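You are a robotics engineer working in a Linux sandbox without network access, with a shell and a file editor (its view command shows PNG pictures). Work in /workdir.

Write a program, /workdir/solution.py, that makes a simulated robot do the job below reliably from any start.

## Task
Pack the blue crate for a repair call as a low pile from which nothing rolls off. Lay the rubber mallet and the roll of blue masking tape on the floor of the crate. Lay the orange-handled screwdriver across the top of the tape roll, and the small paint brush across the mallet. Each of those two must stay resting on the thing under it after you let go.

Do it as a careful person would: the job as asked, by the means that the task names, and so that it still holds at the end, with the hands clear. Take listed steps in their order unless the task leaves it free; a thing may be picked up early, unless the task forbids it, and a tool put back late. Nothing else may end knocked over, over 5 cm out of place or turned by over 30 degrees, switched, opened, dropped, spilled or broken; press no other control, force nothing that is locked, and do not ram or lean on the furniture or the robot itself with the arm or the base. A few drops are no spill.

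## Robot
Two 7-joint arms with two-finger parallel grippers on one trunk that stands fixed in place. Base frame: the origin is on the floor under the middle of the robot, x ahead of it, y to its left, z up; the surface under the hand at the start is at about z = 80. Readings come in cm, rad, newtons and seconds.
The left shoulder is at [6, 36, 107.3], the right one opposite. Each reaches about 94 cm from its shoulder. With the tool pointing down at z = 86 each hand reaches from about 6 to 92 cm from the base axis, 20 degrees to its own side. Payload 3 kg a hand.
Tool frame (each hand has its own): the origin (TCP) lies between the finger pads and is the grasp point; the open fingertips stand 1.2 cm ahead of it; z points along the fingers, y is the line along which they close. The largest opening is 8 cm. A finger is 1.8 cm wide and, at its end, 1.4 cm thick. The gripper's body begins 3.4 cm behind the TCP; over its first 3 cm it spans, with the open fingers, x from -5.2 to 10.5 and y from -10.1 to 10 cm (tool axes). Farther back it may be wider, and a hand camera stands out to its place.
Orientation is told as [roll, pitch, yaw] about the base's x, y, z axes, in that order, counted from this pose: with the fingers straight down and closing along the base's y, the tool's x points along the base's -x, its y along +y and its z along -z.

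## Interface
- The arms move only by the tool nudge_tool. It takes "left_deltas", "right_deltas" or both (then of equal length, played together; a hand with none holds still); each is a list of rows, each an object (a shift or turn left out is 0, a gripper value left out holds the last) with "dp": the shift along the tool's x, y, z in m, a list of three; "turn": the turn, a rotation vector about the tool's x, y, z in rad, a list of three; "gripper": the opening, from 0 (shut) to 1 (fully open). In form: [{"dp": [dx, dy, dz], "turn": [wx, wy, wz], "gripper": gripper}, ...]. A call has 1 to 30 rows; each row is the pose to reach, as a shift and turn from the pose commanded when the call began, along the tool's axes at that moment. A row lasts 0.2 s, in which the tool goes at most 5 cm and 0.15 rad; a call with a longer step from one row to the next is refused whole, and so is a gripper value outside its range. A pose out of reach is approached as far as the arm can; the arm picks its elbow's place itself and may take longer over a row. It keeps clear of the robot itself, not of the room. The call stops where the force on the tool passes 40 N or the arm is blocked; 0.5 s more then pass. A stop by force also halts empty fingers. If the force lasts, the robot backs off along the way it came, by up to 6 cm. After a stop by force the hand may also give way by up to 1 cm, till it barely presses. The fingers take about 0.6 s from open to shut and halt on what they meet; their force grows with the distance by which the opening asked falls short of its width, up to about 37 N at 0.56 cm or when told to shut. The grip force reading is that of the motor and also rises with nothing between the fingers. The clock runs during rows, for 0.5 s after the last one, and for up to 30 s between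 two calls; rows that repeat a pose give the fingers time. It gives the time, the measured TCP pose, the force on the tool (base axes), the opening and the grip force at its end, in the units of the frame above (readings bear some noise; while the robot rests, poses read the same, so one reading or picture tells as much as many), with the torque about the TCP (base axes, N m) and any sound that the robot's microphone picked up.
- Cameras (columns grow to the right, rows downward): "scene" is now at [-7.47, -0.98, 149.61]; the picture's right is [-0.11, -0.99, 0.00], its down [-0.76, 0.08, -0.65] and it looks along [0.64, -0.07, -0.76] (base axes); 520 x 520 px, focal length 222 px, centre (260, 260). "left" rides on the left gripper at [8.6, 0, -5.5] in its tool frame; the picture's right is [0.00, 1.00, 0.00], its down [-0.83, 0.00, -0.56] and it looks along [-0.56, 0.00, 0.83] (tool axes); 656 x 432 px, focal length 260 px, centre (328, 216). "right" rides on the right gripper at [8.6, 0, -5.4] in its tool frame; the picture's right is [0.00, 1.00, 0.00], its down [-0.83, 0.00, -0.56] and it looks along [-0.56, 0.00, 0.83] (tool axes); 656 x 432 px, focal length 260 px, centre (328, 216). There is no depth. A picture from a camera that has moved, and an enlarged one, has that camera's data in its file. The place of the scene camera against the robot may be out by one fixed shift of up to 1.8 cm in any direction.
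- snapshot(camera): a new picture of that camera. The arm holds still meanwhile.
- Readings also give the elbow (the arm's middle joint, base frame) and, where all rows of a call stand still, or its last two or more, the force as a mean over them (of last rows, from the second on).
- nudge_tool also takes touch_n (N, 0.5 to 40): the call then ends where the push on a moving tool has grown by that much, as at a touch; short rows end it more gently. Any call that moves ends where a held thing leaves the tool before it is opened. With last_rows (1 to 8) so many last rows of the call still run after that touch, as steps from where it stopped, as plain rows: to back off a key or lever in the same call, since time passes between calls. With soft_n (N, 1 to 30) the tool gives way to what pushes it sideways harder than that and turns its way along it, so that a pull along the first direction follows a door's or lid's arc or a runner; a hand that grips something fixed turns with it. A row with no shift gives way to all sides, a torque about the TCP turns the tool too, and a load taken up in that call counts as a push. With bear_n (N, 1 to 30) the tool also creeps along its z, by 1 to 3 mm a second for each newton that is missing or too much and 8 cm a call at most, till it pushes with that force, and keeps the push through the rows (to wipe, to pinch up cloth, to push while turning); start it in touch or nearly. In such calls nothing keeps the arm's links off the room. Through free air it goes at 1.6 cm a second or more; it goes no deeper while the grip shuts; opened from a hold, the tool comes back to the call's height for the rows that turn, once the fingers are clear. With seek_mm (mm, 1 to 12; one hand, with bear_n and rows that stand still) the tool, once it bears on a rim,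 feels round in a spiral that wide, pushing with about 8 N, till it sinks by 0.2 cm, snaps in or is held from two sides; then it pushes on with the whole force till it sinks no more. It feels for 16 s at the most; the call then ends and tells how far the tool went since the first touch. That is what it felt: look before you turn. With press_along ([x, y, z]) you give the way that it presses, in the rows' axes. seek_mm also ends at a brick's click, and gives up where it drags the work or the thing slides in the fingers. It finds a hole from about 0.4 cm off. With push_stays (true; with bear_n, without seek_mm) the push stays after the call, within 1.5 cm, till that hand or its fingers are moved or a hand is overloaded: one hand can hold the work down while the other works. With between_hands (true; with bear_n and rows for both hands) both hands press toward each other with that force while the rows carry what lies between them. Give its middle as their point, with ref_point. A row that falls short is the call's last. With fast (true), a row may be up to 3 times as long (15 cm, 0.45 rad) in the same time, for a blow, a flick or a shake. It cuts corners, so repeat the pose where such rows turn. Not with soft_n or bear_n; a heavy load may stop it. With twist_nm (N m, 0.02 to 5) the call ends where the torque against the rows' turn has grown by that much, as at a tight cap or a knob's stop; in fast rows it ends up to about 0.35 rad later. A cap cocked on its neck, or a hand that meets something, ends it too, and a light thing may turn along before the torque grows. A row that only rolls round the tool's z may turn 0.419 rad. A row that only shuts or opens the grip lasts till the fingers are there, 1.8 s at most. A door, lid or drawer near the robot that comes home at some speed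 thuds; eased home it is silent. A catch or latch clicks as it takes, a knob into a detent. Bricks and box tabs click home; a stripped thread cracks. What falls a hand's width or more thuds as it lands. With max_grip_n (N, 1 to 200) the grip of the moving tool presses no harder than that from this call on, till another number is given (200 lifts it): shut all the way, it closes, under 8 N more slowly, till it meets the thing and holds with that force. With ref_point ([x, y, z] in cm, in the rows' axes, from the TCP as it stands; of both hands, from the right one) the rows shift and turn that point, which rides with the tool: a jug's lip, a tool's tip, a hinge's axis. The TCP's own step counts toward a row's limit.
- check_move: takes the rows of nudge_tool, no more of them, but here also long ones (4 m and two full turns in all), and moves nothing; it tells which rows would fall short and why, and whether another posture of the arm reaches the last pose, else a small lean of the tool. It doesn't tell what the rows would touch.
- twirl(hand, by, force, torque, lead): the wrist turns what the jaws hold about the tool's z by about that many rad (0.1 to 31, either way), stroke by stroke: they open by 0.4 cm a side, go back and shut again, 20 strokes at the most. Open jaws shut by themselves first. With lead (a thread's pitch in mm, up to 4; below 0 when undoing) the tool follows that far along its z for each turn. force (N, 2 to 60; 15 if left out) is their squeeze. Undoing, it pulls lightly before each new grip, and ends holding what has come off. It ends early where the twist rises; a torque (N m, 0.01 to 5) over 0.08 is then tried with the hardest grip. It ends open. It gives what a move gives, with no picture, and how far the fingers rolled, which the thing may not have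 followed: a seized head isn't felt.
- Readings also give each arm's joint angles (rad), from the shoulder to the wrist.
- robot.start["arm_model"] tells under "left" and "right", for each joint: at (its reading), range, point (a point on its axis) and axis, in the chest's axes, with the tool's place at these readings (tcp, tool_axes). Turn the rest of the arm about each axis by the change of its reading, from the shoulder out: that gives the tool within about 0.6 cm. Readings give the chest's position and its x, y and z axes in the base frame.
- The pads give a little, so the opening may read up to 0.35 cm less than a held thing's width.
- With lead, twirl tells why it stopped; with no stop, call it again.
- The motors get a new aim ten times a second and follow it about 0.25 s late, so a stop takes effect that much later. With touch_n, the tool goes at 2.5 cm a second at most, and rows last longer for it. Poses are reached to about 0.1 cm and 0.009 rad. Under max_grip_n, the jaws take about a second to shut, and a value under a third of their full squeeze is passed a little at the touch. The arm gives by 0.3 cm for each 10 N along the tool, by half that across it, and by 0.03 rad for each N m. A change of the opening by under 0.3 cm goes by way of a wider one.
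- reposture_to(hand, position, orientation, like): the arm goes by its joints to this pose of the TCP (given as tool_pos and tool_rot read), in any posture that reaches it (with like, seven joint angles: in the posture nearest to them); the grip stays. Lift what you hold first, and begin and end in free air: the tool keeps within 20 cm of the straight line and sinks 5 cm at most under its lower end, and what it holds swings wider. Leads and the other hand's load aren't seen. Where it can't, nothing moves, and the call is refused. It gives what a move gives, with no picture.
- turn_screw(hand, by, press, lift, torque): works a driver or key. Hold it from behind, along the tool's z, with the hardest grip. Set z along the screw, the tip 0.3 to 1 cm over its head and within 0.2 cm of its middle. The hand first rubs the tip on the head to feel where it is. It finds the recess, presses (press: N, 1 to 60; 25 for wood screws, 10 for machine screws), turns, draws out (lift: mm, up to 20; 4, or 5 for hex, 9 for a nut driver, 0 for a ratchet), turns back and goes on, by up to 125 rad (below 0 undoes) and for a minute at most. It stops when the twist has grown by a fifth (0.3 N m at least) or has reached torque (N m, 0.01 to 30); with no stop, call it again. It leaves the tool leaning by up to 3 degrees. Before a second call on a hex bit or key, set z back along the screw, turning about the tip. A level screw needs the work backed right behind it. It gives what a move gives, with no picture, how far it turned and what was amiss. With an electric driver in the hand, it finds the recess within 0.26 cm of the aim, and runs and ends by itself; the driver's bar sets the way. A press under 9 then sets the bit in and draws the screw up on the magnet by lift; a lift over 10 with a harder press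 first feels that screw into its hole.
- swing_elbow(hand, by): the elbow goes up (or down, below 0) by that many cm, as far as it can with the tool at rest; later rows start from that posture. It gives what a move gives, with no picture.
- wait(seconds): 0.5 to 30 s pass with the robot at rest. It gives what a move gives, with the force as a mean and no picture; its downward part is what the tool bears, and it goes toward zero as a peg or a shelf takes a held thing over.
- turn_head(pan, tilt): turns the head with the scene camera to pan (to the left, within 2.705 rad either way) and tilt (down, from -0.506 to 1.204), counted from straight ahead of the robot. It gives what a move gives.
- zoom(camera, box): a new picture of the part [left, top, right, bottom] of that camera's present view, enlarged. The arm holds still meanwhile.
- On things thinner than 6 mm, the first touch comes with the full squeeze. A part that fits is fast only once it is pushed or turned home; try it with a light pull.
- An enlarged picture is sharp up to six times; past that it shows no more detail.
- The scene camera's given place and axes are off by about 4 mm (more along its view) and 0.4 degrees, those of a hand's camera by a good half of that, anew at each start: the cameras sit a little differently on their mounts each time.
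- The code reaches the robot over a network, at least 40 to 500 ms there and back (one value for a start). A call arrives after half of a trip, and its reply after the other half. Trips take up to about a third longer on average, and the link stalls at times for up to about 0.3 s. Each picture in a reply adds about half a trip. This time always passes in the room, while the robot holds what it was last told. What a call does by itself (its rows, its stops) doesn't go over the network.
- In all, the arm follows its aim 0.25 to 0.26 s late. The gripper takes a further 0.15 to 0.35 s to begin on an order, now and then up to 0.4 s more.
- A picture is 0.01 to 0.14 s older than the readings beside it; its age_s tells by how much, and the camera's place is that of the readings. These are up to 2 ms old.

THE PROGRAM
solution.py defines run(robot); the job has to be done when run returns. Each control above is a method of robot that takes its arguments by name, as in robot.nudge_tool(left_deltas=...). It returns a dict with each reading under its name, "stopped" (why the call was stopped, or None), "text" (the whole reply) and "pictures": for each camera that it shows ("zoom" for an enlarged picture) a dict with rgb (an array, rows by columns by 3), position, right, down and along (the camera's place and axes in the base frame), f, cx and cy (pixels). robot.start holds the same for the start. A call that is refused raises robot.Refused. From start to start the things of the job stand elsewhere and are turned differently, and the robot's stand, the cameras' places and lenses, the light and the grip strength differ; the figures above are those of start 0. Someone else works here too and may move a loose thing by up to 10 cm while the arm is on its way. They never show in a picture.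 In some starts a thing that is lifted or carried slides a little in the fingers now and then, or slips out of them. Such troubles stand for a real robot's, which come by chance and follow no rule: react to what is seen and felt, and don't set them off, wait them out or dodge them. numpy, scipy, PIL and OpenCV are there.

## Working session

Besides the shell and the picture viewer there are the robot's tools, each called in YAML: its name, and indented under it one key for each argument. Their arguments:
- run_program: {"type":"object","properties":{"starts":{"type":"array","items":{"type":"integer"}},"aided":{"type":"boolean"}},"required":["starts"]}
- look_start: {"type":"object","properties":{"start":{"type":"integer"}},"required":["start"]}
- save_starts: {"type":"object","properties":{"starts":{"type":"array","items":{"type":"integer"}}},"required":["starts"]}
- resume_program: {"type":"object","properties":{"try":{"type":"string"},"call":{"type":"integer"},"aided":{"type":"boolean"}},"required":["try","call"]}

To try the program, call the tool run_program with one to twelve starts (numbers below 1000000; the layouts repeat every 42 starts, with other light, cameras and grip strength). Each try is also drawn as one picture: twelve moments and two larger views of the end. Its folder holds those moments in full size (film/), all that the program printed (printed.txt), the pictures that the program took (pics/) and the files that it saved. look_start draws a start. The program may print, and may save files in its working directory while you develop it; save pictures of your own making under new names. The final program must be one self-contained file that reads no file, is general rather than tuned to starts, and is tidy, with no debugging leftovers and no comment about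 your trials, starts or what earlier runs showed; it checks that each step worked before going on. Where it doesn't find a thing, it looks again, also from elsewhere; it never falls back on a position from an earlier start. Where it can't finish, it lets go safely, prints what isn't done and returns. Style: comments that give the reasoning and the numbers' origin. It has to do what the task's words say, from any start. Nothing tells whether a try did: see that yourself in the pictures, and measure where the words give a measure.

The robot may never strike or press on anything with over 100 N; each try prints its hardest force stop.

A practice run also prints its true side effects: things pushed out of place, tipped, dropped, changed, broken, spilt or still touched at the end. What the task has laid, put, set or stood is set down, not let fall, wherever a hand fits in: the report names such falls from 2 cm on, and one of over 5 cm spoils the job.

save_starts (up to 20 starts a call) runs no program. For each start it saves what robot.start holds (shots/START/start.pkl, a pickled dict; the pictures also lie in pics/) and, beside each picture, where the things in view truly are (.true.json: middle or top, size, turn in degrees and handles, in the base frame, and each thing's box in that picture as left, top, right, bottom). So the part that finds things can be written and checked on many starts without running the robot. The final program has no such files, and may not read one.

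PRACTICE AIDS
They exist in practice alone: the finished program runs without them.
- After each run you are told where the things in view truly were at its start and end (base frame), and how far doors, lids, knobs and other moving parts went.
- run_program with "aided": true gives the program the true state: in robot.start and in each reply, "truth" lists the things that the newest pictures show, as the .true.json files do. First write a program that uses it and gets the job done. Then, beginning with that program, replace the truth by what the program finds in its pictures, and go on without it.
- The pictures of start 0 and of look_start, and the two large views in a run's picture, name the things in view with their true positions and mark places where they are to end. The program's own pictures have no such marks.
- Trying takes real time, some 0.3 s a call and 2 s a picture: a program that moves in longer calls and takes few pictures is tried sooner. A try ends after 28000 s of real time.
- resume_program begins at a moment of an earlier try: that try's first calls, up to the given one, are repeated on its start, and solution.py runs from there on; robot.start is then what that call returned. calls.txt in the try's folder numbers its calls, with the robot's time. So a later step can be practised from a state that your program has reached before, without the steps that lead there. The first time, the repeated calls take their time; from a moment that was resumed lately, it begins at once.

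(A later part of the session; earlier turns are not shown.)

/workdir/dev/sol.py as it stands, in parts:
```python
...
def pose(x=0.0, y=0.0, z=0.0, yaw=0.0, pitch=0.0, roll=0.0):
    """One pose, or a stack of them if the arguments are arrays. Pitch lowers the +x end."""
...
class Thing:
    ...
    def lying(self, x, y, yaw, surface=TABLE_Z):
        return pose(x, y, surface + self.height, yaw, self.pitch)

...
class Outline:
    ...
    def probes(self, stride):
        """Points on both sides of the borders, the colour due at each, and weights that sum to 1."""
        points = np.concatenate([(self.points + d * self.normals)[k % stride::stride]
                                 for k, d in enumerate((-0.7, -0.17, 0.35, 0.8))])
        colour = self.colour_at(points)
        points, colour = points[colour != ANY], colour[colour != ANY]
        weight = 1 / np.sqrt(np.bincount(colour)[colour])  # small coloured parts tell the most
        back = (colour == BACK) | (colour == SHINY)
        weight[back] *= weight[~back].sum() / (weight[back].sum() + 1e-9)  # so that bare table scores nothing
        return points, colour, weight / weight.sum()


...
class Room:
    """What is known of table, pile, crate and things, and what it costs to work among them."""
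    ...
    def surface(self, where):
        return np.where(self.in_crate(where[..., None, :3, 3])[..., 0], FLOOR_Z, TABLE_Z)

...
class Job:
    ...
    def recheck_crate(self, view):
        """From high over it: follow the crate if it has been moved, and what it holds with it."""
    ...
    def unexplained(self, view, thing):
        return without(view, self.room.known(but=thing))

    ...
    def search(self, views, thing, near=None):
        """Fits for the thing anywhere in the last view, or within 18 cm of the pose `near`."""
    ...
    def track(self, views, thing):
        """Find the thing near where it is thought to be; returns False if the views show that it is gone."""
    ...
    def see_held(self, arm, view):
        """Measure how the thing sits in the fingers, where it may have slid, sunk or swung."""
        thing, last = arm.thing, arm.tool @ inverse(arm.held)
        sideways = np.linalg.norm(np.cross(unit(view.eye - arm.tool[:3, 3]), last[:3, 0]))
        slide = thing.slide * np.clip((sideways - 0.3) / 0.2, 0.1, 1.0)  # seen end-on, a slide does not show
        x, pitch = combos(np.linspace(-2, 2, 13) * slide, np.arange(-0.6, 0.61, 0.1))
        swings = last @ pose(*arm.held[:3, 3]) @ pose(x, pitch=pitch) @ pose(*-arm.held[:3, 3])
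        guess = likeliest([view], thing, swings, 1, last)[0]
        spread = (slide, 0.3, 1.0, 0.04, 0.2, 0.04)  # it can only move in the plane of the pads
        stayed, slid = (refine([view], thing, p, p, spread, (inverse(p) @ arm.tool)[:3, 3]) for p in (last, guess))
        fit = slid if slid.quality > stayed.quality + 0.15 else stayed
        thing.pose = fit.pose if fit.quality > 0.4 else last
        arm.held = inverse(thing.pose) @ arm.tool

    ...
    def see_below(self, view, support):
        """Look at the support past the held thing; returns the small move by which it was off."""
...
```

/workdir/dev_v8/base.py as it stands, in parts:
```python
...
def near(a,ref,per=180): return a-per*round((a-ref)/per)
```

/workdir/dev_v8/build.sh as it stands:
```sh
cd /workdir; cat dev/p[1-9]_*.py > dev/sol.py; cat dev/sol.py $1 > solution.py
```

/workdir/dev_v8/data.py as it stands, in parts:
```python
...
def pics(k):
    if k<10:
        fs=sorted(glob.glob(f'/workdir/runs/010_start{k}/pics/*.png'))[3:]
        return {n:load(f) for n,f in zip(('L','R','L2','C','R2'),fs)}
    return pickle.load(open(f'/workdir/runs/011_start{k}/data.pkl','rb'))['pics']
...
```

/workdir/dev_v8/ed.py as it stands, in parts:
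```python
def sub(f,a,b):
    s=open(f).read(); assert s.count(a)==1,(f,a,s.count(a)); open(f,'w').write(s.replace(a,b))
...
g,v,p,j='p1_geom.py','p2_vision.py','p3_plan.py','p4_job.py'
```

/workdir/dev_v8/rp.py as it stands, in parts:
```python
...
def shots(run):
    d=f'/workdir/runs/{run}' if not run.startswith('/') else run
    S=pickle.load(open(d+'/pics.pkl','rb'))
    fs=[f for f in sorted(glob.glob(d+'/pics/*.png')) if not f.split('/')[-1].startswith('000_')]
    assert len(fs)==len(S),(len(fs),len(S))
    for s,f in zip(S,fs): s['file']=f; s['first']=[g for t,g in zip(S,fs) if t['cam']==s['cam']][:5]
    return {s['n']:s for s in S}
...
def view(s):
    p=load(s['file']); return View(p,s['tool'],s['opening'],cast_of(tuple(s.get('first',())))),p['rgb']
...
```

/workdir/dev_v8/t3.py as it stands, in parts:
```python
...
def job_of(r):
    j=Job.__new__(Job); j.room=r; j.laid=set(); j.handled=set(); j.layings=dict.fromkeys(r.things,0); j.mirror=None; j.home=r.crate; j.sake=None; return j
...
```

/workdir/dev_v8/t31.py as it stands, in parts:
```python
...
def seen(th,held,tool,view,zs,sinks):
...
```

```bash
cd /workdir/dev; cat > e10.py <<'E'
from ed import *
sub(j,"        thing.pose = fit.pose if fit.quality > 0.4 else last\n","        thing.pose = fit.pose if fit.quality > thing.sure - 0.2 else last  # seen edge-on, the tape's ring fits anywhere\n")
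sub(v,"return points, colour, weight / weight.sum()","return points, colour, weight / (weight.sum() + 1e-9)")
E
cat ed.py; OMP_NUM_THREADS=1 PYTHONPATH=.:$PYTHONPATH python e10.py; bash build.sh dev/hook.py; awk 'length>120' sol.py
cat > fuzz.py <<'E'
# random pictures x random believed states through all vision entry points; report exceptions and warnings
from rp import *
import sys,os,warnings,traceback,time,t3
warnings.simplefilter('error')
runs=[os.path.basename(d) for d in sorted(glob.glob('/workdir/runs/*')) if os.path.exists(d+'/pics.pkl') and int(os.path.basename(d)[:3])>=26]
rng=np.random.default_rng(int(sys.argv[1])); t0=time.time(); seen={}; count=0
def rp_(t,r,near):
    x,y=near[:2,3]+rng.normal(0,rng.choice([2,10,30]),2)
    m=rng.integers(4)
    if m<2: return t.lying(x,y,rng.uniform(-4,4),r.surface(pose(x,y)))
    return pose(x,y,rng.uniform(81,100),rng.uniform(-4,4),rng.normal(0,.6),rng.normal(0,.6))
while time.time()-t0<float(sys.argv[2]):
    run=rng.choice(runs)
    try: S=shots(run)
    except Exception: continue
    s=S[rng.choice(sorted(S)[3:])]; vw,rgb=view(s)
    r=Room(); r.near,r.right,r.left,r.pile_front,r.pile_end=t3.TB[0]; r.crate=s['crate']
    J=t3.job_of(r); J.handled=set(r.things); J.refuted={t:[] for t in r.things}
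    for t in r.things: t.pose=s['est'][t.name] if rng.random()<.5 else rp_(t,r,s['tool']) if rng.random()<.8 else None
    t=r.things[rng.integers(4)]
    class A: pass
    def held():
        a=A(); a.tool=s['tool']; a.thing=t; g=r.grasps[t]; a.held=pose(*rng.normal(0,.7,3),0,rng.normal(0,.5))@g.tool[rng.integers(len(g.tool))]; J.see_held(a,vw)
    def tr():
        t.pose=rp_(t,r,s['tool']); J.track([vw] if rng.random()<.6 else [vw,view(S[rng.choice(sorted(S))])[0]],t)
    def below():
        t.pose=rp_(t,r,s['tool']); J.see_below(vw,t)
    for f in (held,tr,below,lambda:J.search([J.unexplained(vw,t)],t),lambda:J.recheck_crate(vw)):
        try: f(); count+=1
        except Setback: pass
        except Exception as e:
            k=traceback.format_exc()[-420:]
            if k not in seen: print(run,s['n'],t.name,k,flush=True)
            seen[k]=seen.get(k,0)+1
print(count,list(seen.values()))
E
export OMP_NUM_THREADS=1 PYTHONPATH=.:$PYTHONPATH; (python fuzz.py 1 400 > f1.txt 2>&1 &) ; python fuzz.py 2 400; sleep 8; cat f1.txt
```

```text
def sub(f,a,b):
    s=open(f).read(); assert s.count(a)==1,(f,a,s.count(a)); open(f,'w').write(s.replace(a,b))
def between(f,a,b,new):
    s=open(f).read(); i=s.index(a); k=s.index(b,i); open(f,'w').write(s[:i]+new+s[k:])
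g,v,p,j='p1_geom.py','p2_vision.py','p3_plan.py','p4_job.py'
813 []
Exception ignored in: <_io.FileIO name='/workdir/runs/029_start46/pics.pkl' mode='rb' closefd=True>
Traceback (most recent call last):
  File "/workdir/dev/rp.py", line 9, in shots
    S=pickle.load(open(d+'/pics.pkl','rb'))
ResourceWarning: unclosed file <_io.BufferedReader name='/workdir/runs/029_start46/pics.pkl'>
Exception ignored in: <_io.FileIO name='/workdir/runs/029_start46/pics/190_right.json' mode='rb' closefd=True>
Traceback (most recent call last):
  File "/workdir/dev/util.py", line 5, in load
    d=json.load(open(f+'.json'))
ResourceWarning: unclosed file <_io.TextIOWrapper name='/workdir/runs/029_start46/pics/190_right.json' mode='r' encoding='UTF-8'>
Exception ignored in: <_io.FileIO name='/workdir/runs/029_start46/pics/007_right.json' mode='rb' closefd=True>
Traceback (most recent call last):
  File "/workdir/dev/util.py", line 5, in load
    d=json.load(open(f+'.json'))
ResourceWarning: unclosed file <_io.TextIOWrapper name='/workdir/runs/029_start46/pics/007_right.json' mode='r' encoding='UTF-8'>
Exception ignored in: <_io.FileIO name='/workdir/runs/029_start46/pics/011_right.json' mode='rb' closefd=True>
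Traceback (most recent call last):
  File "/workdir/dev/util.py", line 5, in load
    d=json.load(open(f+'.json'))
ResourceWarning: unclosed file <_io.TextIOWrapper name='/workdir/runs/029_start46/pics/011_right.json' mode='r' encoding='UTF-8'>
Exception ignored in: <_io.FileIO name='/workdir/runs/029_start46/pics/049_right.json' mode='rb' closefd=True>
Traceback (most recent call last):
  File "/workdir/dev/util.py", line 5, in load
    d=json.load(open(f+'.json'))
ResourceWarning: unclosed file <_io.TextIOWrapper name='/workdir/runs/029_start46/pics/049_right.json' mode='r' encoding='UTF-8'>
Exception ignored in: <_io.FileIO name='/workdir/runs/029_start46/pics/053_right.json' mode='rb' closefd=True>
Traceback (most recent call last):
  File "/workdir/dev/util.py", line 5, in load
    d=json.load(open(f+'.json'))
ResourceWarning: unclosed file <_io.TextIOWrapper name='/workdir/runs/029_start46/pics/053_right.json' mode='r' encoding='UTF-8'>
Exception ignored in: <_io.FileIO name='/workdir/runs/029_start46/pics/059_right.json' mode='rb' closefd=True>
Traceback (most recent call last):
  File "/workdir/dev/util.py", line 5, in load
    d=json.load(open(f+'.json'))
ResourceWarning: unclosed file <_io.TextIOWrapper name='/workdir/runs/029_start46/pics/059_right.json' mode='r' encoding='UTF-8'>
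Exception ignored in: <_io.FileIO name='/workdir/runs/029_start42/pics.pkl' mode='rb' closefd=True>
Traceback (most recent call last):
  File "/workdir/dev/rp.py", line 9, in shots
    S=pickle.load(open(d+'/pics.pkl','rb'))
ResourceWarning: unclosed file <_io.BufferedReader name='/workdir/runs/029_start42/pics.pkl'>
Exception ignored in: <_io.FileIO name='/workdir/runs/029_start42/pics/027_left.json' mode='rb' closefd=True>
Traceback (most recent call last):
  File "/workdir/dev/util.py", line 5, in load
    d=json.load(open(f+'.json'))
ResourceWarning: unclosed file <_io.TextIOWrapper name='/workdir/runs/029_start42/pics/027_left.json' mode='r' encoding='UTF-8'>
Exception ignored in: <_io.FileIO name='/workdir/runs/029_start42/pics/003_left.json' mode='rb' closefd=True>
Traceback (most recent call last):
  File "/workdir/dev/util.py", line 5, in load
    d=json.load(open(f+'.json'))
ResourceWarning: unclosed file <_io.TextIOWrapper name='/workdir/runs/029_start42/pics/003_left.json' mode='r' encoding='UTF-8'>
Exception ignored in: <_io.FileIO name='/workdir/runs/029_start42/pics/017_left.json' mode='rb' closefd=True>
Traceback (most recent call last):
  File "/workdir/dev/util.py", line 5, in load
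    d=json.load(open(f+'.json'))
ResourceWarning: unclosed file <_io.TextIOWrapper name='/workdir/runs/029_start42/pics/017_left.json' mode='r' encoding='UTF-8'>
Exception ignored in: <_io.FileIO name='/workdir/runs/029_start42/pics/021_left.json' mode='rb' closefd=True>
Traceback (most recent call last):
  File "/workdir/dev/util.py", line 5, in load
    d=json.load(open(f+'.json'))
ResourceWarning: unclosed file <_io.TextIOWrapper name='/workdir/runs/029_start42/pics/021_left.json' mode='r' encoding='UTF-8'>
Exception ignored in: <_io.FileIO name='/workdir/runs/029_start42/pics/027_left.json' mode='rb' closefd=True>
Traceback (most recent call last):
  File "/workdir/dev/util.py", line 5, in load
    d=json.load(open(f+'.json'))
ResourceWarning: unclosed file <_io.TextIOWrapper name='/workdir/runs/029_start42/pics/027_left.json' mode='r' encoding='UTF-8'>
Exception ignored in: <_io.FileIO name='/workdir/runs/029_start42/pics/030_left.json' mode='rb' closefd=True>
Traceback (most recent call last):
  File "/workdir/dev/util.py", line 5, in load
    d=json.load(open(f+'.json'))
ResourceWarning: unclosed file <_io.TextIOWrapper name='/workdir/runs/029_start42/pics/030_left.json' mode='r' encoding='UTF-8'>
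Exception ignored in: <_io.FileIO name='/workdir/runs/032_start61/pics.pkl' mode='rb' closefd=True>
Traceback (most recent call last):
  File "/workdir/dev/rp.py", line 9, in shots
    S=pickle.load(open(d+'/pics.pkl','rb'))
ResourceWarning: unclosed file <_io.BufferedReader name='/workdir/runs/032_start61/pics.pkl'>
Exception ignored in: <_io.FileIO name='/workdir/runs/032_start61/pics/015_right.json' mode='rb' closefd=True>
Traceback (most recent call last):
  File "/workdir/dev/util.py", line 5, in load
    d=json.load(open(f+'.json'))
ResourceWarning: unclosed file <_io.TextIOWrapper name='/workdir/runs/032_start61/pics/015_right.json' mode='r' encoding='UTF-8'>
Exception ignored in: <_io.FileIO name='/workdir/runs/032_start61/pics/007_right.json' mode='rb' closefd=True>
Traceback (most recent call last):
  File "/workdir/dev/util.py", line 5, in load
    d=json.load(open(f+'.json'))
ResourceWarning: unclosed file <_io.TextIOWrapper name='/workdir/runs/032_start61/pics/007_right.json' mode='r' encoding='UTF-8'>
Exception ignored in: <_io.FileIO name='/workdir/runs/032_start61/pics/011_right.json' mode='rb' closefd=True>
Traceback (most recent call last):
  File "/workdir/dev/util.py", line 5, in load
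    d=json.load(open(f+'.json'))
ResourceWarning: unclosed file <_io.TextIOWrapper name='/workdir/runs/032_start61/pics/011_right.json' mode='r' encoding='UTF-8'>
Exception ignored in: <_io.FileIO name='/workdir/runs/032_start61/pics/015_right.json' mode='rb' closefd=True>
Traceback (most recent call last):
  File "/workdir/dev/util.py", line 5, in load
    d=json.load(open(f+'.json'))
ResourceWarning: unclosed file <_io.TextIOWrapper name='/workdir/runs/032_start61/pics/015_right.json' mode='r' encoding='UTF-8'>
Exception ignored in: <_io.FileIO name='/workdir/runs/032_start61/pics/019_right.json' mode='rb' closefd=True>
Traceback (most recent call last):
  File "/workdir/dev/util.py", line 5, in load
    d=json.load(open(f+'.json'))
ResourceWarning: unclosed file <_io.TextIOWrapper name='/workdir/runs/032_start61/pics/019_right.json' mode='r' encoding='UTF-8'>
Exception ignored in: <_io.FileIO name='/workdir/runs/032_start61/pics/022_right.json' mode='rb' closefd=True>
Traceback (most recent call last):
  File "/workdir/dev/util.py", line 5, in load
    d=json.load(open(f+'.json'))
ResourceWarning: unclosed file <_io.TextIOWrapper name='/workdir/runs/032_start61/pics/022_right.json' mode='r' encoding='UTF-8'>
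Exception ignored in: <_io.FileIO name='/workdir/runs/032_start61/pics/100_right.json' mode='rb' closefd=True>
Traceback (most recent call last):
  File "/workdir/dev/util.py", line 5, in load
    d=json.load(open(f+'.json'))
ResourceWarning: unclosed file <_io.TextIOWrapper name='/workdir/runs/032_start61/pics/100_right.json' mode='r' encoding='UTF-8'>
Exception ignored in: <_io.FileIO name='/workdir/runs/029_start52/pics.pkl' mode='rb' closefd=True>
Traceback (most recent call last):
  File "/workdir/dev/rp.py", line 9, in shots
    S=pickle.load(open(d+'/pics.pkl','rb'))
ResourceWarning: unclosed file <_io.BufferedReader name='/workdir/runs/029_start52/pics.pkl'>
Exception ignored in: <_io.FileIO name='/workdir/runs/029_start52/pics/025_right.json' mode='rb' closefd=True>
Traceback (most recent call last):
  File "/workdir/dev/util.py", line 5, in load
    d=json.load(open(f+'.json'))
ResourceWarning: unclosed file <_io.TextIOWrapper name='/workdir/runs/029_start52/pics/025_right.json' mode='r' encoding='UTF-8'>
Exception ignored in: <_io.FileIO name='/workdir/runs/029_start52/pics/007_right.json' mode='rb' closefd=True>
Traceback (most recent call last):
  File "/workdir/dev/util.py", line 5, in load
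    d=json.load(open(f+'.json'))
ResourceWarning: unclosed file <_io.TextIOWrapper name='/workdir/runs/029_start52/pics/007_right.json' mode='r' encoding='UTF-8'>
Exception ignored in: <_io.FileIO name='/workdir/runs/029_start52/pics/011_right.json' mode='rb' closefd=True>
Traceback (most recent call last):
  File "/workdir/dev/util.py", line 5, in load
    d=json.load(open(f+'.json'))
ResourceWarning: unclosed file <_io.TextIOWrapper name='/workdir/runs/029_start52/pics/011_right.json' mode='r' encoding='UTF-8'>
Exception ignored in: <_io.FileIO name='/workdir/runs/029_start52/pics/015_right.json' mode='rb' closefd=True>
Traceback (most recent call last):
  File "/workdir/dev/util.py", line 5, in load
    d=json.load(open(f+'.json'))
ResourceWarning: unclosed file <_io.TextIOWrapper name='/workdir/runs/029_start52/pics/015_right.json' mode='r' encoding='UTF-8'>
Exception ignored in: <_io.FileIO name='/workdir/runs/029_start52/pics/019_right.json' mode='rb' closefd=True>
Traceback (most recent call last):
  File "/workdir/dev/util.py", line 5, in load
    d=json.load(open(f+'.json'))
ResourceWarning: unclosed file <_io.TextIOWrapper name='/workdir/runs/029_start52/pics/019_right.json' mode='r' encoding='UTF-8'>
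Exception ignored in: <_io.FileIO name='/workdir/runs/029_start52/pics/025_right.json' mode='rb' closefd=True>
Traceback (most recent call last):
  File "/workdir/dev/util.py", line 5, in load
    d=json.load(open(f+'.json'))
ResourceWarning: unclosed file <_io.TextIOWrapper name='/workdir/runs/029_start52/pics/025_right.json' mode='r' encoding='UTF-8'>
Exception ignored in: <_io.FileIO name='/workdir/runs/032_start89/pics.pkl' mode='rb' closefd=True>
Traceback (most recent call last):
  File "/workdir/dev/rp.py", line 9, in shots
    S=pickle.load(open(d+'/pics.pkl','rb'))
ResourceWarning: unclosed file <_io.BufferedReader name='/workdir/runs/032_start89/pics.pkl'>
Exception ignored in: <_io.FileIO name='/workdir/runs/032_start89/pics/044_left.json' mode='rb' closefd=True>
Traceback (most recent call last):
  File "/workdir/dev/util.py", line 5, in load
    d=json.load(open(f+'.json'))
ResourceWarning: unclosed file <_io.TextIOWrapper name='/workdir/runs/032_start89/pics/044_left.json' mode='r' encoding='UTF-8'>
Exception ignored in: <_io.FileIO name='/workdir/runs/032_start89/pics/003_left.json' mode='rb' closefd=True>
Traceback (most recent call last):
< truncated lines 164-3632 >
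...efd=True>
Traceback (most recent call last):
  File "/workdir/dev/util.py", line 5, in load
    d=json.load(open(f+'.json'))
ResourceWarning: unclosed file <_io.TextIOWrapper name='/workdir/runs/032_start94/pics/054_left.json' mode='r' encoding='UTF-8'>
Exception ignored in: <_io.FileIO name='/workdir/runs/029_start43/pics.pkl' mode='rb' closefd=True>
Traceback (most recent call last):
  File "/workdir/dev/rp.py", line 9, in shots
    S=pickle.load(open(d+'/pics.pkl','rb'))
ResourceWarning: unclosed file <_io.BufferedReader name='/workdir/runs/029_start43/pics.pkl'>
Exception ignored in: <_io.FileIO name='/workdir/runs/029_start43/pics/136_right.json' mode='rb' closefd=True>
Traceback (most recent call last):
  File "/workdir/dev/util.py", line 5, in load
    d=json.load(open(f+'.json'))
ResourceWarning: unclosed file <_io.TextIOWrapper name='/workdir/runs/029_start43/pics/136_right.json' mode='r' encoding='UTF-8'>
Exception ignored in: <_io.FileIO name='/workdir/runs/029_start43/pics/049_right.json' mode='rb' closefd=True>
Traceback (most recent call last):
  File "/workdir/dev/util.py", line 5, in load
    d=json.load(open(f+'.json'))
ResourceWarning: unclosed file <_io.TextIOWrapper name='/workdir/runs/029_start43/pics/049_right.json' mode='r' encoding='UTF-8'>
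Exception ignored in: <_io.FileIO name='/workdir/runs/032_start94/pics.pkl' mode='rb' closefd=True>
Traceback (most recent call last):
  File "/workdir/dev/rp.py", line 9, in shots
    S=pickle.load(open(d+'/pics.pkl','rb'))
ResourceWarning: unclosed file <_io.BufferedReader name='/workdir/runs/032_start94/pics.pkl'>
Exception ignored in: <_io.FileIO name='/workdir/runs/032_start94/pics/043_right.json' mode='rb' closefd=True>
Traceback (most recent call last):
  File "/workdir/dev/util.py", line 5, in load
    d=json.load(open(f+'.json'))
ResourceWarning: unclosed file <_io.TextIOWrapper name='/workdir/runs/032_start94/pics/043_right.json' mode='r' encoding='UTF-8'>
Exception ignored in: <_io.FileIO name='/workdir/runs/029_start50/pics.pkl' mode='rb' closefd=True>
Traceback (most recent call last):
  File "/workdir/dev/rp.py", line 9, in shots
    S=pickle.load(open(d+'/pics.pkl','rb'))
ResourceWarning: unclosed file <_io.BufferedReader name='/workdir/runs/029_start50/pics.pkl'>
Exception ignored in: <_io.FileIO name='/workdir/runs/029_start50/pics/127_right.json' mode='rb' closefd=True>
Traceback (most recent call last):
  File "/workdir/dev/util.py", line 5, in load
    d=json.load(open(f+'.json'))
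ResourceWarning: unclosed file <_io.TextIOWrapper name='/workdir/runs/029_start50/pics/127_right.json' mode='r' encoding='UTF-8'>
Exception ignored in: <_io.FileIO name='/workdir/runs/029_start51/pics.pkl' mode='rb' closefd=True>
Traceback (most recent call last):
  File "/workdir/dev/rp.py", line 9, in shots
    S=pickle.load(open(d+'/pics.pkl','rb'))
ResourceWarning: unclosed file <_io.BufferedReader name='/workdir/runs/029_start51/pics.pkl'>
Exception ignored in: <_io.FileIO name='/workdir/runs/029_start51/pics/064_right.json' mode='rb' closefd=True>
Traceback (most recent call last):
  File "/workdir/dev/util.py", line 5, in load
    d=json.load(open(f+'.json'))
ResourceWarning: unclosed file <_io.TextIOWrapper name='/workdir/runs/029_start51/pics/064_right.json' mode='r' encoding='UTF-8'>
Exception ignored in: <_io.FileIO name='/workdir/runs/029_start42/pics.pkl' mode='rb' closefd=True>
Traceback (most recent call last):
  File "/workdir/dev/rp.py", line 9, in shots
    S=pickle.load(open(d+'/pics.pkl','rb'))
ResourceWarning: unclosed file <_io.BufferedReader name='/workdir/runs/029_start42/pics.pkl'>
Exception ignored in: <_io.FileIO name='/workdir/runs/029_start42/pics/092_right.json' mode='rb' closefd=True>
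Traceback (most recent call last):
  File "/workdir/dev/util.py", line 5, in load
    d=json.load(open(f+'.json'))
ResourceWarning: unclosed file <_io.TextIOWrapper name='/workdir/runs/029_start42/pics/092_right.json' mode='r' encoding='UTF-8'>
Exception ignored in: <_io.FileIO name='/workdir/runs/029_start52/pics.pkl' mode='rb' closefd=True>
Traceback (most recent call last):
  File "/workdir/dev/rp.py", line 9, in shots
    S=pickle.load(open(d+'/pics.pkl','rb'))
ResourceWarning: unclosed file <_io.BufferedReader name='/workdir/runs/029_start52/pics.pkl'>
Exception ignored in: <_io.FileIO name='/workdir/runs/029_start52/pics/015_right.json' mode='rb' closefd=True>
Traceback (most recent call last):
  File "/workdir/dev/util.py", line 5, in load
    d=json.load(open(f+'.json'))
ResourceWarning: unclosed file <_io.TextIOWrapper name='/workdir/runs/029_start52/pics/015_right.json' mode='r' encoding='UTF-8'>
Exception ignored in: <_io.FileIO name='/workdir/runs/029_start52/pics/011_right.json' mode='rb' closefd=True>
Traceback (most recent call last):
  File "/workdir/dev/util.py", line 5, in load
    d=json.load(open(f+'.json'))
ResourceWarning: unclosed file <_io.TextIOWrapper name='/workdir/runs/029_start52/pics/011_right.json' mode='r' encoding='UTF-8'>
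Exception ignored in: <_io.FileIO name='/workdir/runs/029_start46/pics.pkl' mode='rb' closefd=True>
Traceback (most recent call last):
  File "/workdir/dev/rp.py", line 9, in shots
    S=pickle.load(open(d+'/pics.pkl','rb'))
ResourceWarning: unclosed file <_io.BufferedReader name='/workdir/runs/029_start46/pics.pkl'>
Exception ignored in: <_io.FileIO name='/workdir/runs/029_start46/pics/121_left.json' mode='rb' closefd=True>
Traceback (most recent call last):
  File "/workdir/dev/util.py", line 5, in load
    d=json.load(open(f+'.json'))
ResourceWarning: unclosed file <_io.TextIOWrapper name='/workdir/runs/029_start46/pics/121_left.json' mode='r' encoding='UTF-8'>
Exception ignored in: <_io.FileIO name='/workdir/runs/029_start46/pics/003_left.json' mode='rb' closefd=True>
Traceback (most recent call last):
  File "/workdir/dev/util.py", line 5, in load
    d=json.load(open(f+'.json'))
ResourceWarning: unclosed file <_io.TextIOWrapper name='/workdir/runs/029_start46/pics/003_left.json' mode='r' encoding='UTF-8'>
Exception ignored in: <_io.FileIO name='/workdir/runs/029_start46/pics/017_left.json' mode='rb' closefd=True>
Traceback (most recent call last):
  File "/workdir/dev/util.py", line 5, in load
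    d=json.load(open(f+'.json'))
ResourceWarning: unclosed file <_io.TextIOWrapper name='/workdir/runs/029_start46/pics/017_left.json' mode='r' encoding='UTF-8'>
Exception ignored in: <_io.FileIO name='/workdir/runs/029_start46/pics/021_left.json' mode='rb' closefd=True>
Traceback (most recent call last):
  File "/workdir/dev/util.py", line 5, in load
    d=json.load(open(f+'.json'))
ResourceWarning: unclosed file <_io.TextIOWrapper name='/workdir/runs/029_start46/pics/021_left.json' mode='r' encoding='UTF-8'>
Exception ignored in: <_io.FileIO name='/workdir/runs/029_start46/pics/027_left.json' mode='rb' closefd=True>
Traceback (most recent call last):
  File "/workdir/dev/util.py", line 5, in load
    d=json.load(open(f+'.json'))
ResourceWarning: unclosed file <_io.TextIOWrapper name='/workdir/runs/029_start46/pics/027_left.json' mode='r' encoding='UTF-8'>
Exception ignored in: <_io.FileIO name='/workdir/runs/029_start46/pics/030_left.json' mode='rb' closefd=True>
Traceback (most recent call last):
  File "/workdir/dev/util.py", line 5, in load
    d=json.load(open(f+'.json'))
ResourceWarning: unclosed file <_io.TextIOWrapper name='/workdir/runs/029_start46/pics/030_left.json' mode='r' encoding='UTF-8'>
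Exception ignored in: <_io.FileIO name='/workdir/runs/029_start46/pics/219_left.json' mode='rb' closefd=True>
Traceback (most recent call last):
  File "/workdir/dev/util.py", line 5, in load
    d=json.load(open(f+'.json'))
ResourceWarning: unclosed file <_io.TextIOWrapper name='/workdir/runs/029_start46/pics/219_left.json' mode='r' encoding='UTF-8'>
Exception ignored in: <_io.FileIO name='/workdir/runs/029_start47/pics.pkl' mode='rb' closefd=True>
Traceback (most recent call last):
  File "/workdir/dev/rp.py", line 9, in shots
    S=pickle.load(open(d+'/pics.pkl','rb'))
ResourceWarning: unclosed file <_io.BufferedReader name='/workdir/runs/029_start47/pics.pkl'>
Exception ignored in: <_io.FileIO name='/workdir/runs/029_start47/pics/054_left.json' mode='rb' closefd=True>
Traceback (most recent call last):
  File "/workdir/dev/util.py", line 5, in load
    d=json.load(open(f+'.json'))
ResourceWarning: unclosed file <_io.TextIOWrapper name='/workdir/runs/029_start47/pics/054_left.json' mode='r' encoding='UTF-8'>
Exception ignored in: <_io.FileIO name='/workdir/runs/029_start47/pics/011_right.json' mode='rb' closefd=True>
Traceback (most recent call last):
  File "/workdir/dev/util.py", line 5, in load
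    d=json.load(open(f+'.json'))
ResourceWarning: unclosed file <_io.TextIOWrapper name='/workdir/runs/029_start47/pics/011_right.json' mode='r' encoding='UTF-8'>
Exception ignored in: <_io.FileIO name='/workdir/runs/027_start26/pics.pkl' mode='rb' closefd=True>
Traceback (most recent call last):
  File "/workdir/dev/rp.py", line 9, in shots
    S=pickle.load(open(d+'/pics.pkl','rb'))
ResourceWarning: unclosed file <_io.BufferedReader name='/workdir/runs/027_start26/pics.pkl'>
Exception ignored in: <_io.FileIO name='/workdir/runs/027_start26/pics/054_left.json' mode='rb' closefd=True>
Traceback (most recent call last):
  File "/workdir/dev/util.py", line 5, in load
    d=json.load(open(f+'.json'))
ResourceWarning: unclosed file <_io.TextIOWrapper name='/workdir/runs/027_start26/pics/054_left.json' mode='r' encoding='UTF-8'>
Exception ignored in: <_io.FileIO name='/workdir/runs/032_start59/pics.pkl' mode='rb' closefd=True>
Traceback (most recent call last):
  File "/workdir/dev/rp.py", line 9, in shots
    S=pickle.load(open(d+'/pics.pkl','rb'))
ResourceWarning: unclosed file <_io.BufferedReader name='/workdir/runs/032_start59/pics.pkl'>
Exception ignored in: <_io.FileIO name='/workdir/runs/032_start59/pics/079_right.json' mode='rb' closefd=True>
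Traceback (most recent call last):
  File "/workdir/dev/util.py", line 5, in load
    d=json.load(open(f+'.json'))
ResourceWarning: unclosed file <_io.TextIOWrapper name='/workdir/runs/032_start59/pics/079_right.json' mode='r' encoding='UTF-8'>
Exception ignored in: <_io.FileIO name='/workdir/runs/029_start49/pics.pkl' mode='rb' closefd=True>
Traceback (most recent call last):
  File "/workdir/dev/rp.py", line 9, in shots
    S=pickle.load(open(d+'/pics.pkl','rb'))
ResourceWarning: unclosed file <_io.BufferedReader name='/workdir/runs/029_start49/pics.pkl'>
Exception ignored in: <_io.FileIO name='/workdir/runs/029_start49/pics/183_right.json' mode='rb' closefd=True>
Traceback (most recent call last):
  File "/workdir/dev/util.py", line 5, in load
    d=json.load(open(f+'.json'))
ResourceWarning: unclosed file <_io.TextIOWrapper name='/workdir/runs/029_start49/pics/183_right.json' mode='r' encoding='UTF-8'>
Exception ignored in: <_io.FileIO name='/workdir/runs/029_start49/pics/186_right.json' mode='rb' closefd=True>
Traceback (most recent call last):
  File "/workdir/dev/util.py", line 5, in load
    d=json.load(open(f+'.json'))
ResourceWarning: unclosed file <_io.TextIOWrapper name='/workdir/runs/029_start49/pics/186_right.json' mode='r' encoding='UTF-8'>
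768 []Exception ignored in: <_io.FileIO name='/workdir/runs/032_start59/pics.pkl' mode='rb' closefd=True>
Traceback (most recent call last):
  File "/workdir/dev/rp.py", line 9, in shots
    S=pickle.load(open(d+'/pics.pkl','rb'))
ResourceWarning: unclosed file <_io.BufferedReader name='/workdir/runs/032_start59/pics.pkl'>
Exception ignored in: <_io.FileIO name='/workdir/runs/032_start59/pics/075_right.json' mode='rb' closefd=True>
Traceback (most recent call last):
  File "/workdir/dev/util.py", line 5, in load
    d=json.load(open(f+'.json'))
ResourceWarning: unclosed file <_io.TextIOWrapper name='/workdir/runs/032_start59/pics/075_right.json' mode='r' encoding='UTF-8'>
Exception ignored in: <_io.FileIO name='/workdir/runs/032_start59/pics/007_right.json' mode='rb' closefd=True>
Traceback (most recent call last):
  File "/workdir/dev/util.py", line 5, in load
    d=json.load(open(f+'.json'))
ResourceWarning: unclosed file <_io.TextIOWrapper name='/workdir/runs/032_start59/pics/007_right.json' mode='r' encoding='UTF-8'>
Exception ignored in: <_io.FileIO name='/workdir/runs/032_start59/pics/011_right.json' mode='rb' closefd=True>
Traceback (most recent call last):
  File "/workdir/dev/util.py", line 5, in load
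    d=json.load(open(f+'.json'))
ResourceWarning: unclosed file <_io.TextIOWrapper name='/workdir/runs/032_start59/pics/011_right.json' mode='r' encoding='UTF-8'>
Exception ignored in: <_io.FileIO name='/workdir/runs/032_start59/pics/054_right.json' mode='rb' closefd=True>
Traceback (most recent call last):
  File "/workdir/dev/util.py", line 5, in load
    d=json.load(open(f+'.json'))
ResourceWarning: unclosed file <_io.TextIOWrapper name='/workdir/runs/032_start59/pics/054_right.json' mode='r' encoding='UTF-8'>
Exception ignored in: <_io.FileIO name='/workdir/runs/032_start59/pics/058_right.json' mode='rb' closefd=True>
Traceback (most recent call last):
  File "/workdir/dev/util.py", line 5, in load
    d=json.load(open(f+'.json'))
ResourceWarning: unclosed file <_io.TextIOWrapper name='/workdir/runs/032_start59/pics/058_right.json' mode='r' encoding='UTF-8'>
Exception ignored in: <_io.FileIO name='/workdir/runs/032_start59/pics/065_right.json' mode='rb' closefd=True>
Traceback (most recent call last):
  File "/workdir/dev/util.py", line 5, in load
    d=json.load(open(f+'.json'))
ResourceWarning: unclosed file <_io.TextIOWrapper name='/workdir/runs/032_start59/pics/065_right.json' mode='r' encoding='UTF-8'>
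Exception ignored in: <_io.FileIO name='/workdir/runs/032_start59/pics/190_right.json' mode='rb' closefd=True>
Traceback (most recent call last):
  File "/workdir/dev/util.py", line 5, in load
    d=json.load(open(f+'.json'))
ResourceWarning: unclosed file <_io.TextIOWrapper name='/workdir/runs/032_start59/pics/190_right.json' mode='r' encoding='UTF-8'>
Exception ignored in: <_io.FileIO name='/workdir/runs/029_start46/pics.pkl' mode='rb' closefd=True>
Traceback (most recent call last):
  File "/workdir/dev/rp.py", line 9, in shots
    S=pickle.load(open(d+'/pics.pkl','rb'))
ResourceWarning: unclosed file <_io.BufferedReader name='/workdir/runs/029_start46/pics.pkl'>
Exception ignored in: <_io.FileIO name='/workdir/runs/029_start46/pics/261_right.json' mode='rb' closefd=True>
Traceback (most recent call last):
  File "/workdir/dev/util.py", line 5, in load
    d=json.load(open(f+'.json'))
ResourceWarning: unclosed file <_io.TextIOWrapper name='/workdir/runs/029_start46/pics/261_right.json' mode='r' encoding='UTF-8'>
Exception ignored in: <_io.FileIO name='/workdir/runs/029_start46/pics/007_right.json' mode='rb' closefd=True>
Traceback (most recent call last):
  File "/workdir/dev/util.py", line 5, in load
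    d=json.load(open(f+'.json'))
ResourceWarning: unclosed file <_io.TextIOWrapper name='/workdir/runs/029_start46/pics/007_right.json' mode='r' encoding='UTF-8'>
< truncated lines 56-3786 >
...s.pkl' mode='rb' closefd=True>
Traceback (most recent call last):
  File "/workdir/dev/rp.py", line 9, in shots
    S=pickle.load(open(d+'/pics.pkl','rb'))
ResourceWarning: unclosed file <_io.BufferedReader name='/workdir/runs/029_start52/pics.pkl'>
Exception ignored in: <_io.FileIO name='/workdir/runs/029_start52/pics/043_right.json' mode='rb' closefd=True>
Traceback (most recent call last):
  File "/workdir/dev/util.py", line 5, in load
    d=json.load(open(f+'.json'))
ResourceWarning: unclosed file <_io.TextIOWrapper name='/workdir/runs/029_start52/pics/043_right.json' mode='r' encoding='UTF-8'>
Exception ignored in: <_io.FileIO name='/workdir/runs/029_start52/pics/015_right.json' mode='rb' closefd=True>
Traceback (most recent call last):
  File "/workdir/dev/util.py", line 5, in load
    d=json.load(open(f+'.json'))
ResourceWarning: unclosed file <_io.TextIOWrapper name='/workdir/runs/029_start52/pics/015_right.json' mode='r' encoding='UTF-8'>
Exception ignored in: <_io.FileIO name='/workdir/runs/029_start53/pics.pkl' mode='rb' closefd=True>
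Traceback (most recent call last):
  File "/workdir/dev/rp.py", line 9, in shots
    S=pickle.load(open(d+'/pics.pkl','rb'))
ResourceWarning: unclosed file <_io.BufferedReader name='/workdir/runs/029_start53/pics.pkl'>
Exception ignored in: <_io.FileIO name='/workdir/runs/029_start53/pics/114_right.json' mode='rb' closefd=True>
Traceback (most recent call last):
  File "/workdir/dev/util.py", line 5, in load
    d=json.load(open(f+'.json'))
ResourceWarning: unclosed file <_io.TextIOWrapper name='/workdir/runs/029_start53/pics/114_right.json' mode='r' encoding='UTF-8'>
Exception ignored in: <_io.FileIO name='/workdir/runs/026_start23/pics.pkl' mode='rb' closefd=True>
Traceback (most recent call last):
  File "/workdir/dev/rp.py", line 9, in shots
    S=pickle.load(open(d+'/pics.pkl','rb'))
ResourceWarning: unclosed file <_io.BufferedReader name='/workdir/runs/026_start23/pics.pkl'>
Exception ignored in: <_io.FileIO name='/workdir/runs/026_start23/pics/156_left.json' mode='rb' closefd=True>
Traceback (most recent call last):
  File "/workdir/dev/util.py", line 5, in load
    d=json.load(open(f+'.json'))
ResourceWarning: unclosed file <_io.TextIOWrapper name='/workdir/runs/026_start23/pics/156_left.json' mode='r' encoding='UTF-8'>
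Exception ignored in: <_io.FileIO name='/workdir/runs/032_start61/pics.pkl' mode='rb' closefd=True>
Traceback (most recent call last):
  File "/workdir/dev/rp.py", line 9, in shots
    S=pickle.load(open(d+'/pics.pkl','rb'))
ResourceWarning: unclosed file <_io.BufferedReader name='/workdir/runs/032_start61/pics.pkl'>
Exception ignored in: <_io.FileIO name='/workdir/runs/032_start61/pics/026_right.json' mode='rb' closefd=True>
Traceback (most recent call last):
  File "/workdir/dev/util.py", line 5, in load
    d=json.load(open(f+'.json'))
ResourceWarning: unclosed file <_io.TextIOWrapper name='/workdir/runs/032_start61/pics/026_right.json' mode='r' encoding='UTF-8'>
Exception ignored in: <_io.FileIO name='/workdir/runs/032_start60/pics.pkl' mode='rb' closefd=True>
Traceback (most recent call last):
  File "/workdir/dev/rp.py", line 9, in shots
    S=pickle.load(open(d+'/pics.pkl','rb'))
ResourceWarning: unclosed file <_io.BufferedReader name='/workdir/runs/032_start60/pics.pkl'>
Exception ignored in: <_io.FileIO name='/workdir/runs/032_start60/pics/083_left.json' mode='rb' closefd=True>
Traceback (most recent call last):
  File "/workdir/dev/util.py", line 5, in load
    d=json.load(open(f+'.json'))
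ResourceWarning: unclosed file <_io.TextIOWrapper name='/workdir/runs/032_start60/pics/083_left.json' mode='r' encoding='UTF-8'>
```

```bash
cd /workdir/dev; sed -i "s/warnings.simplefilter('error')/warnings.simplefilter('error',RuntimeWarning)/" fuzz.py; rm f1.txt
```

```text
(no output)
```

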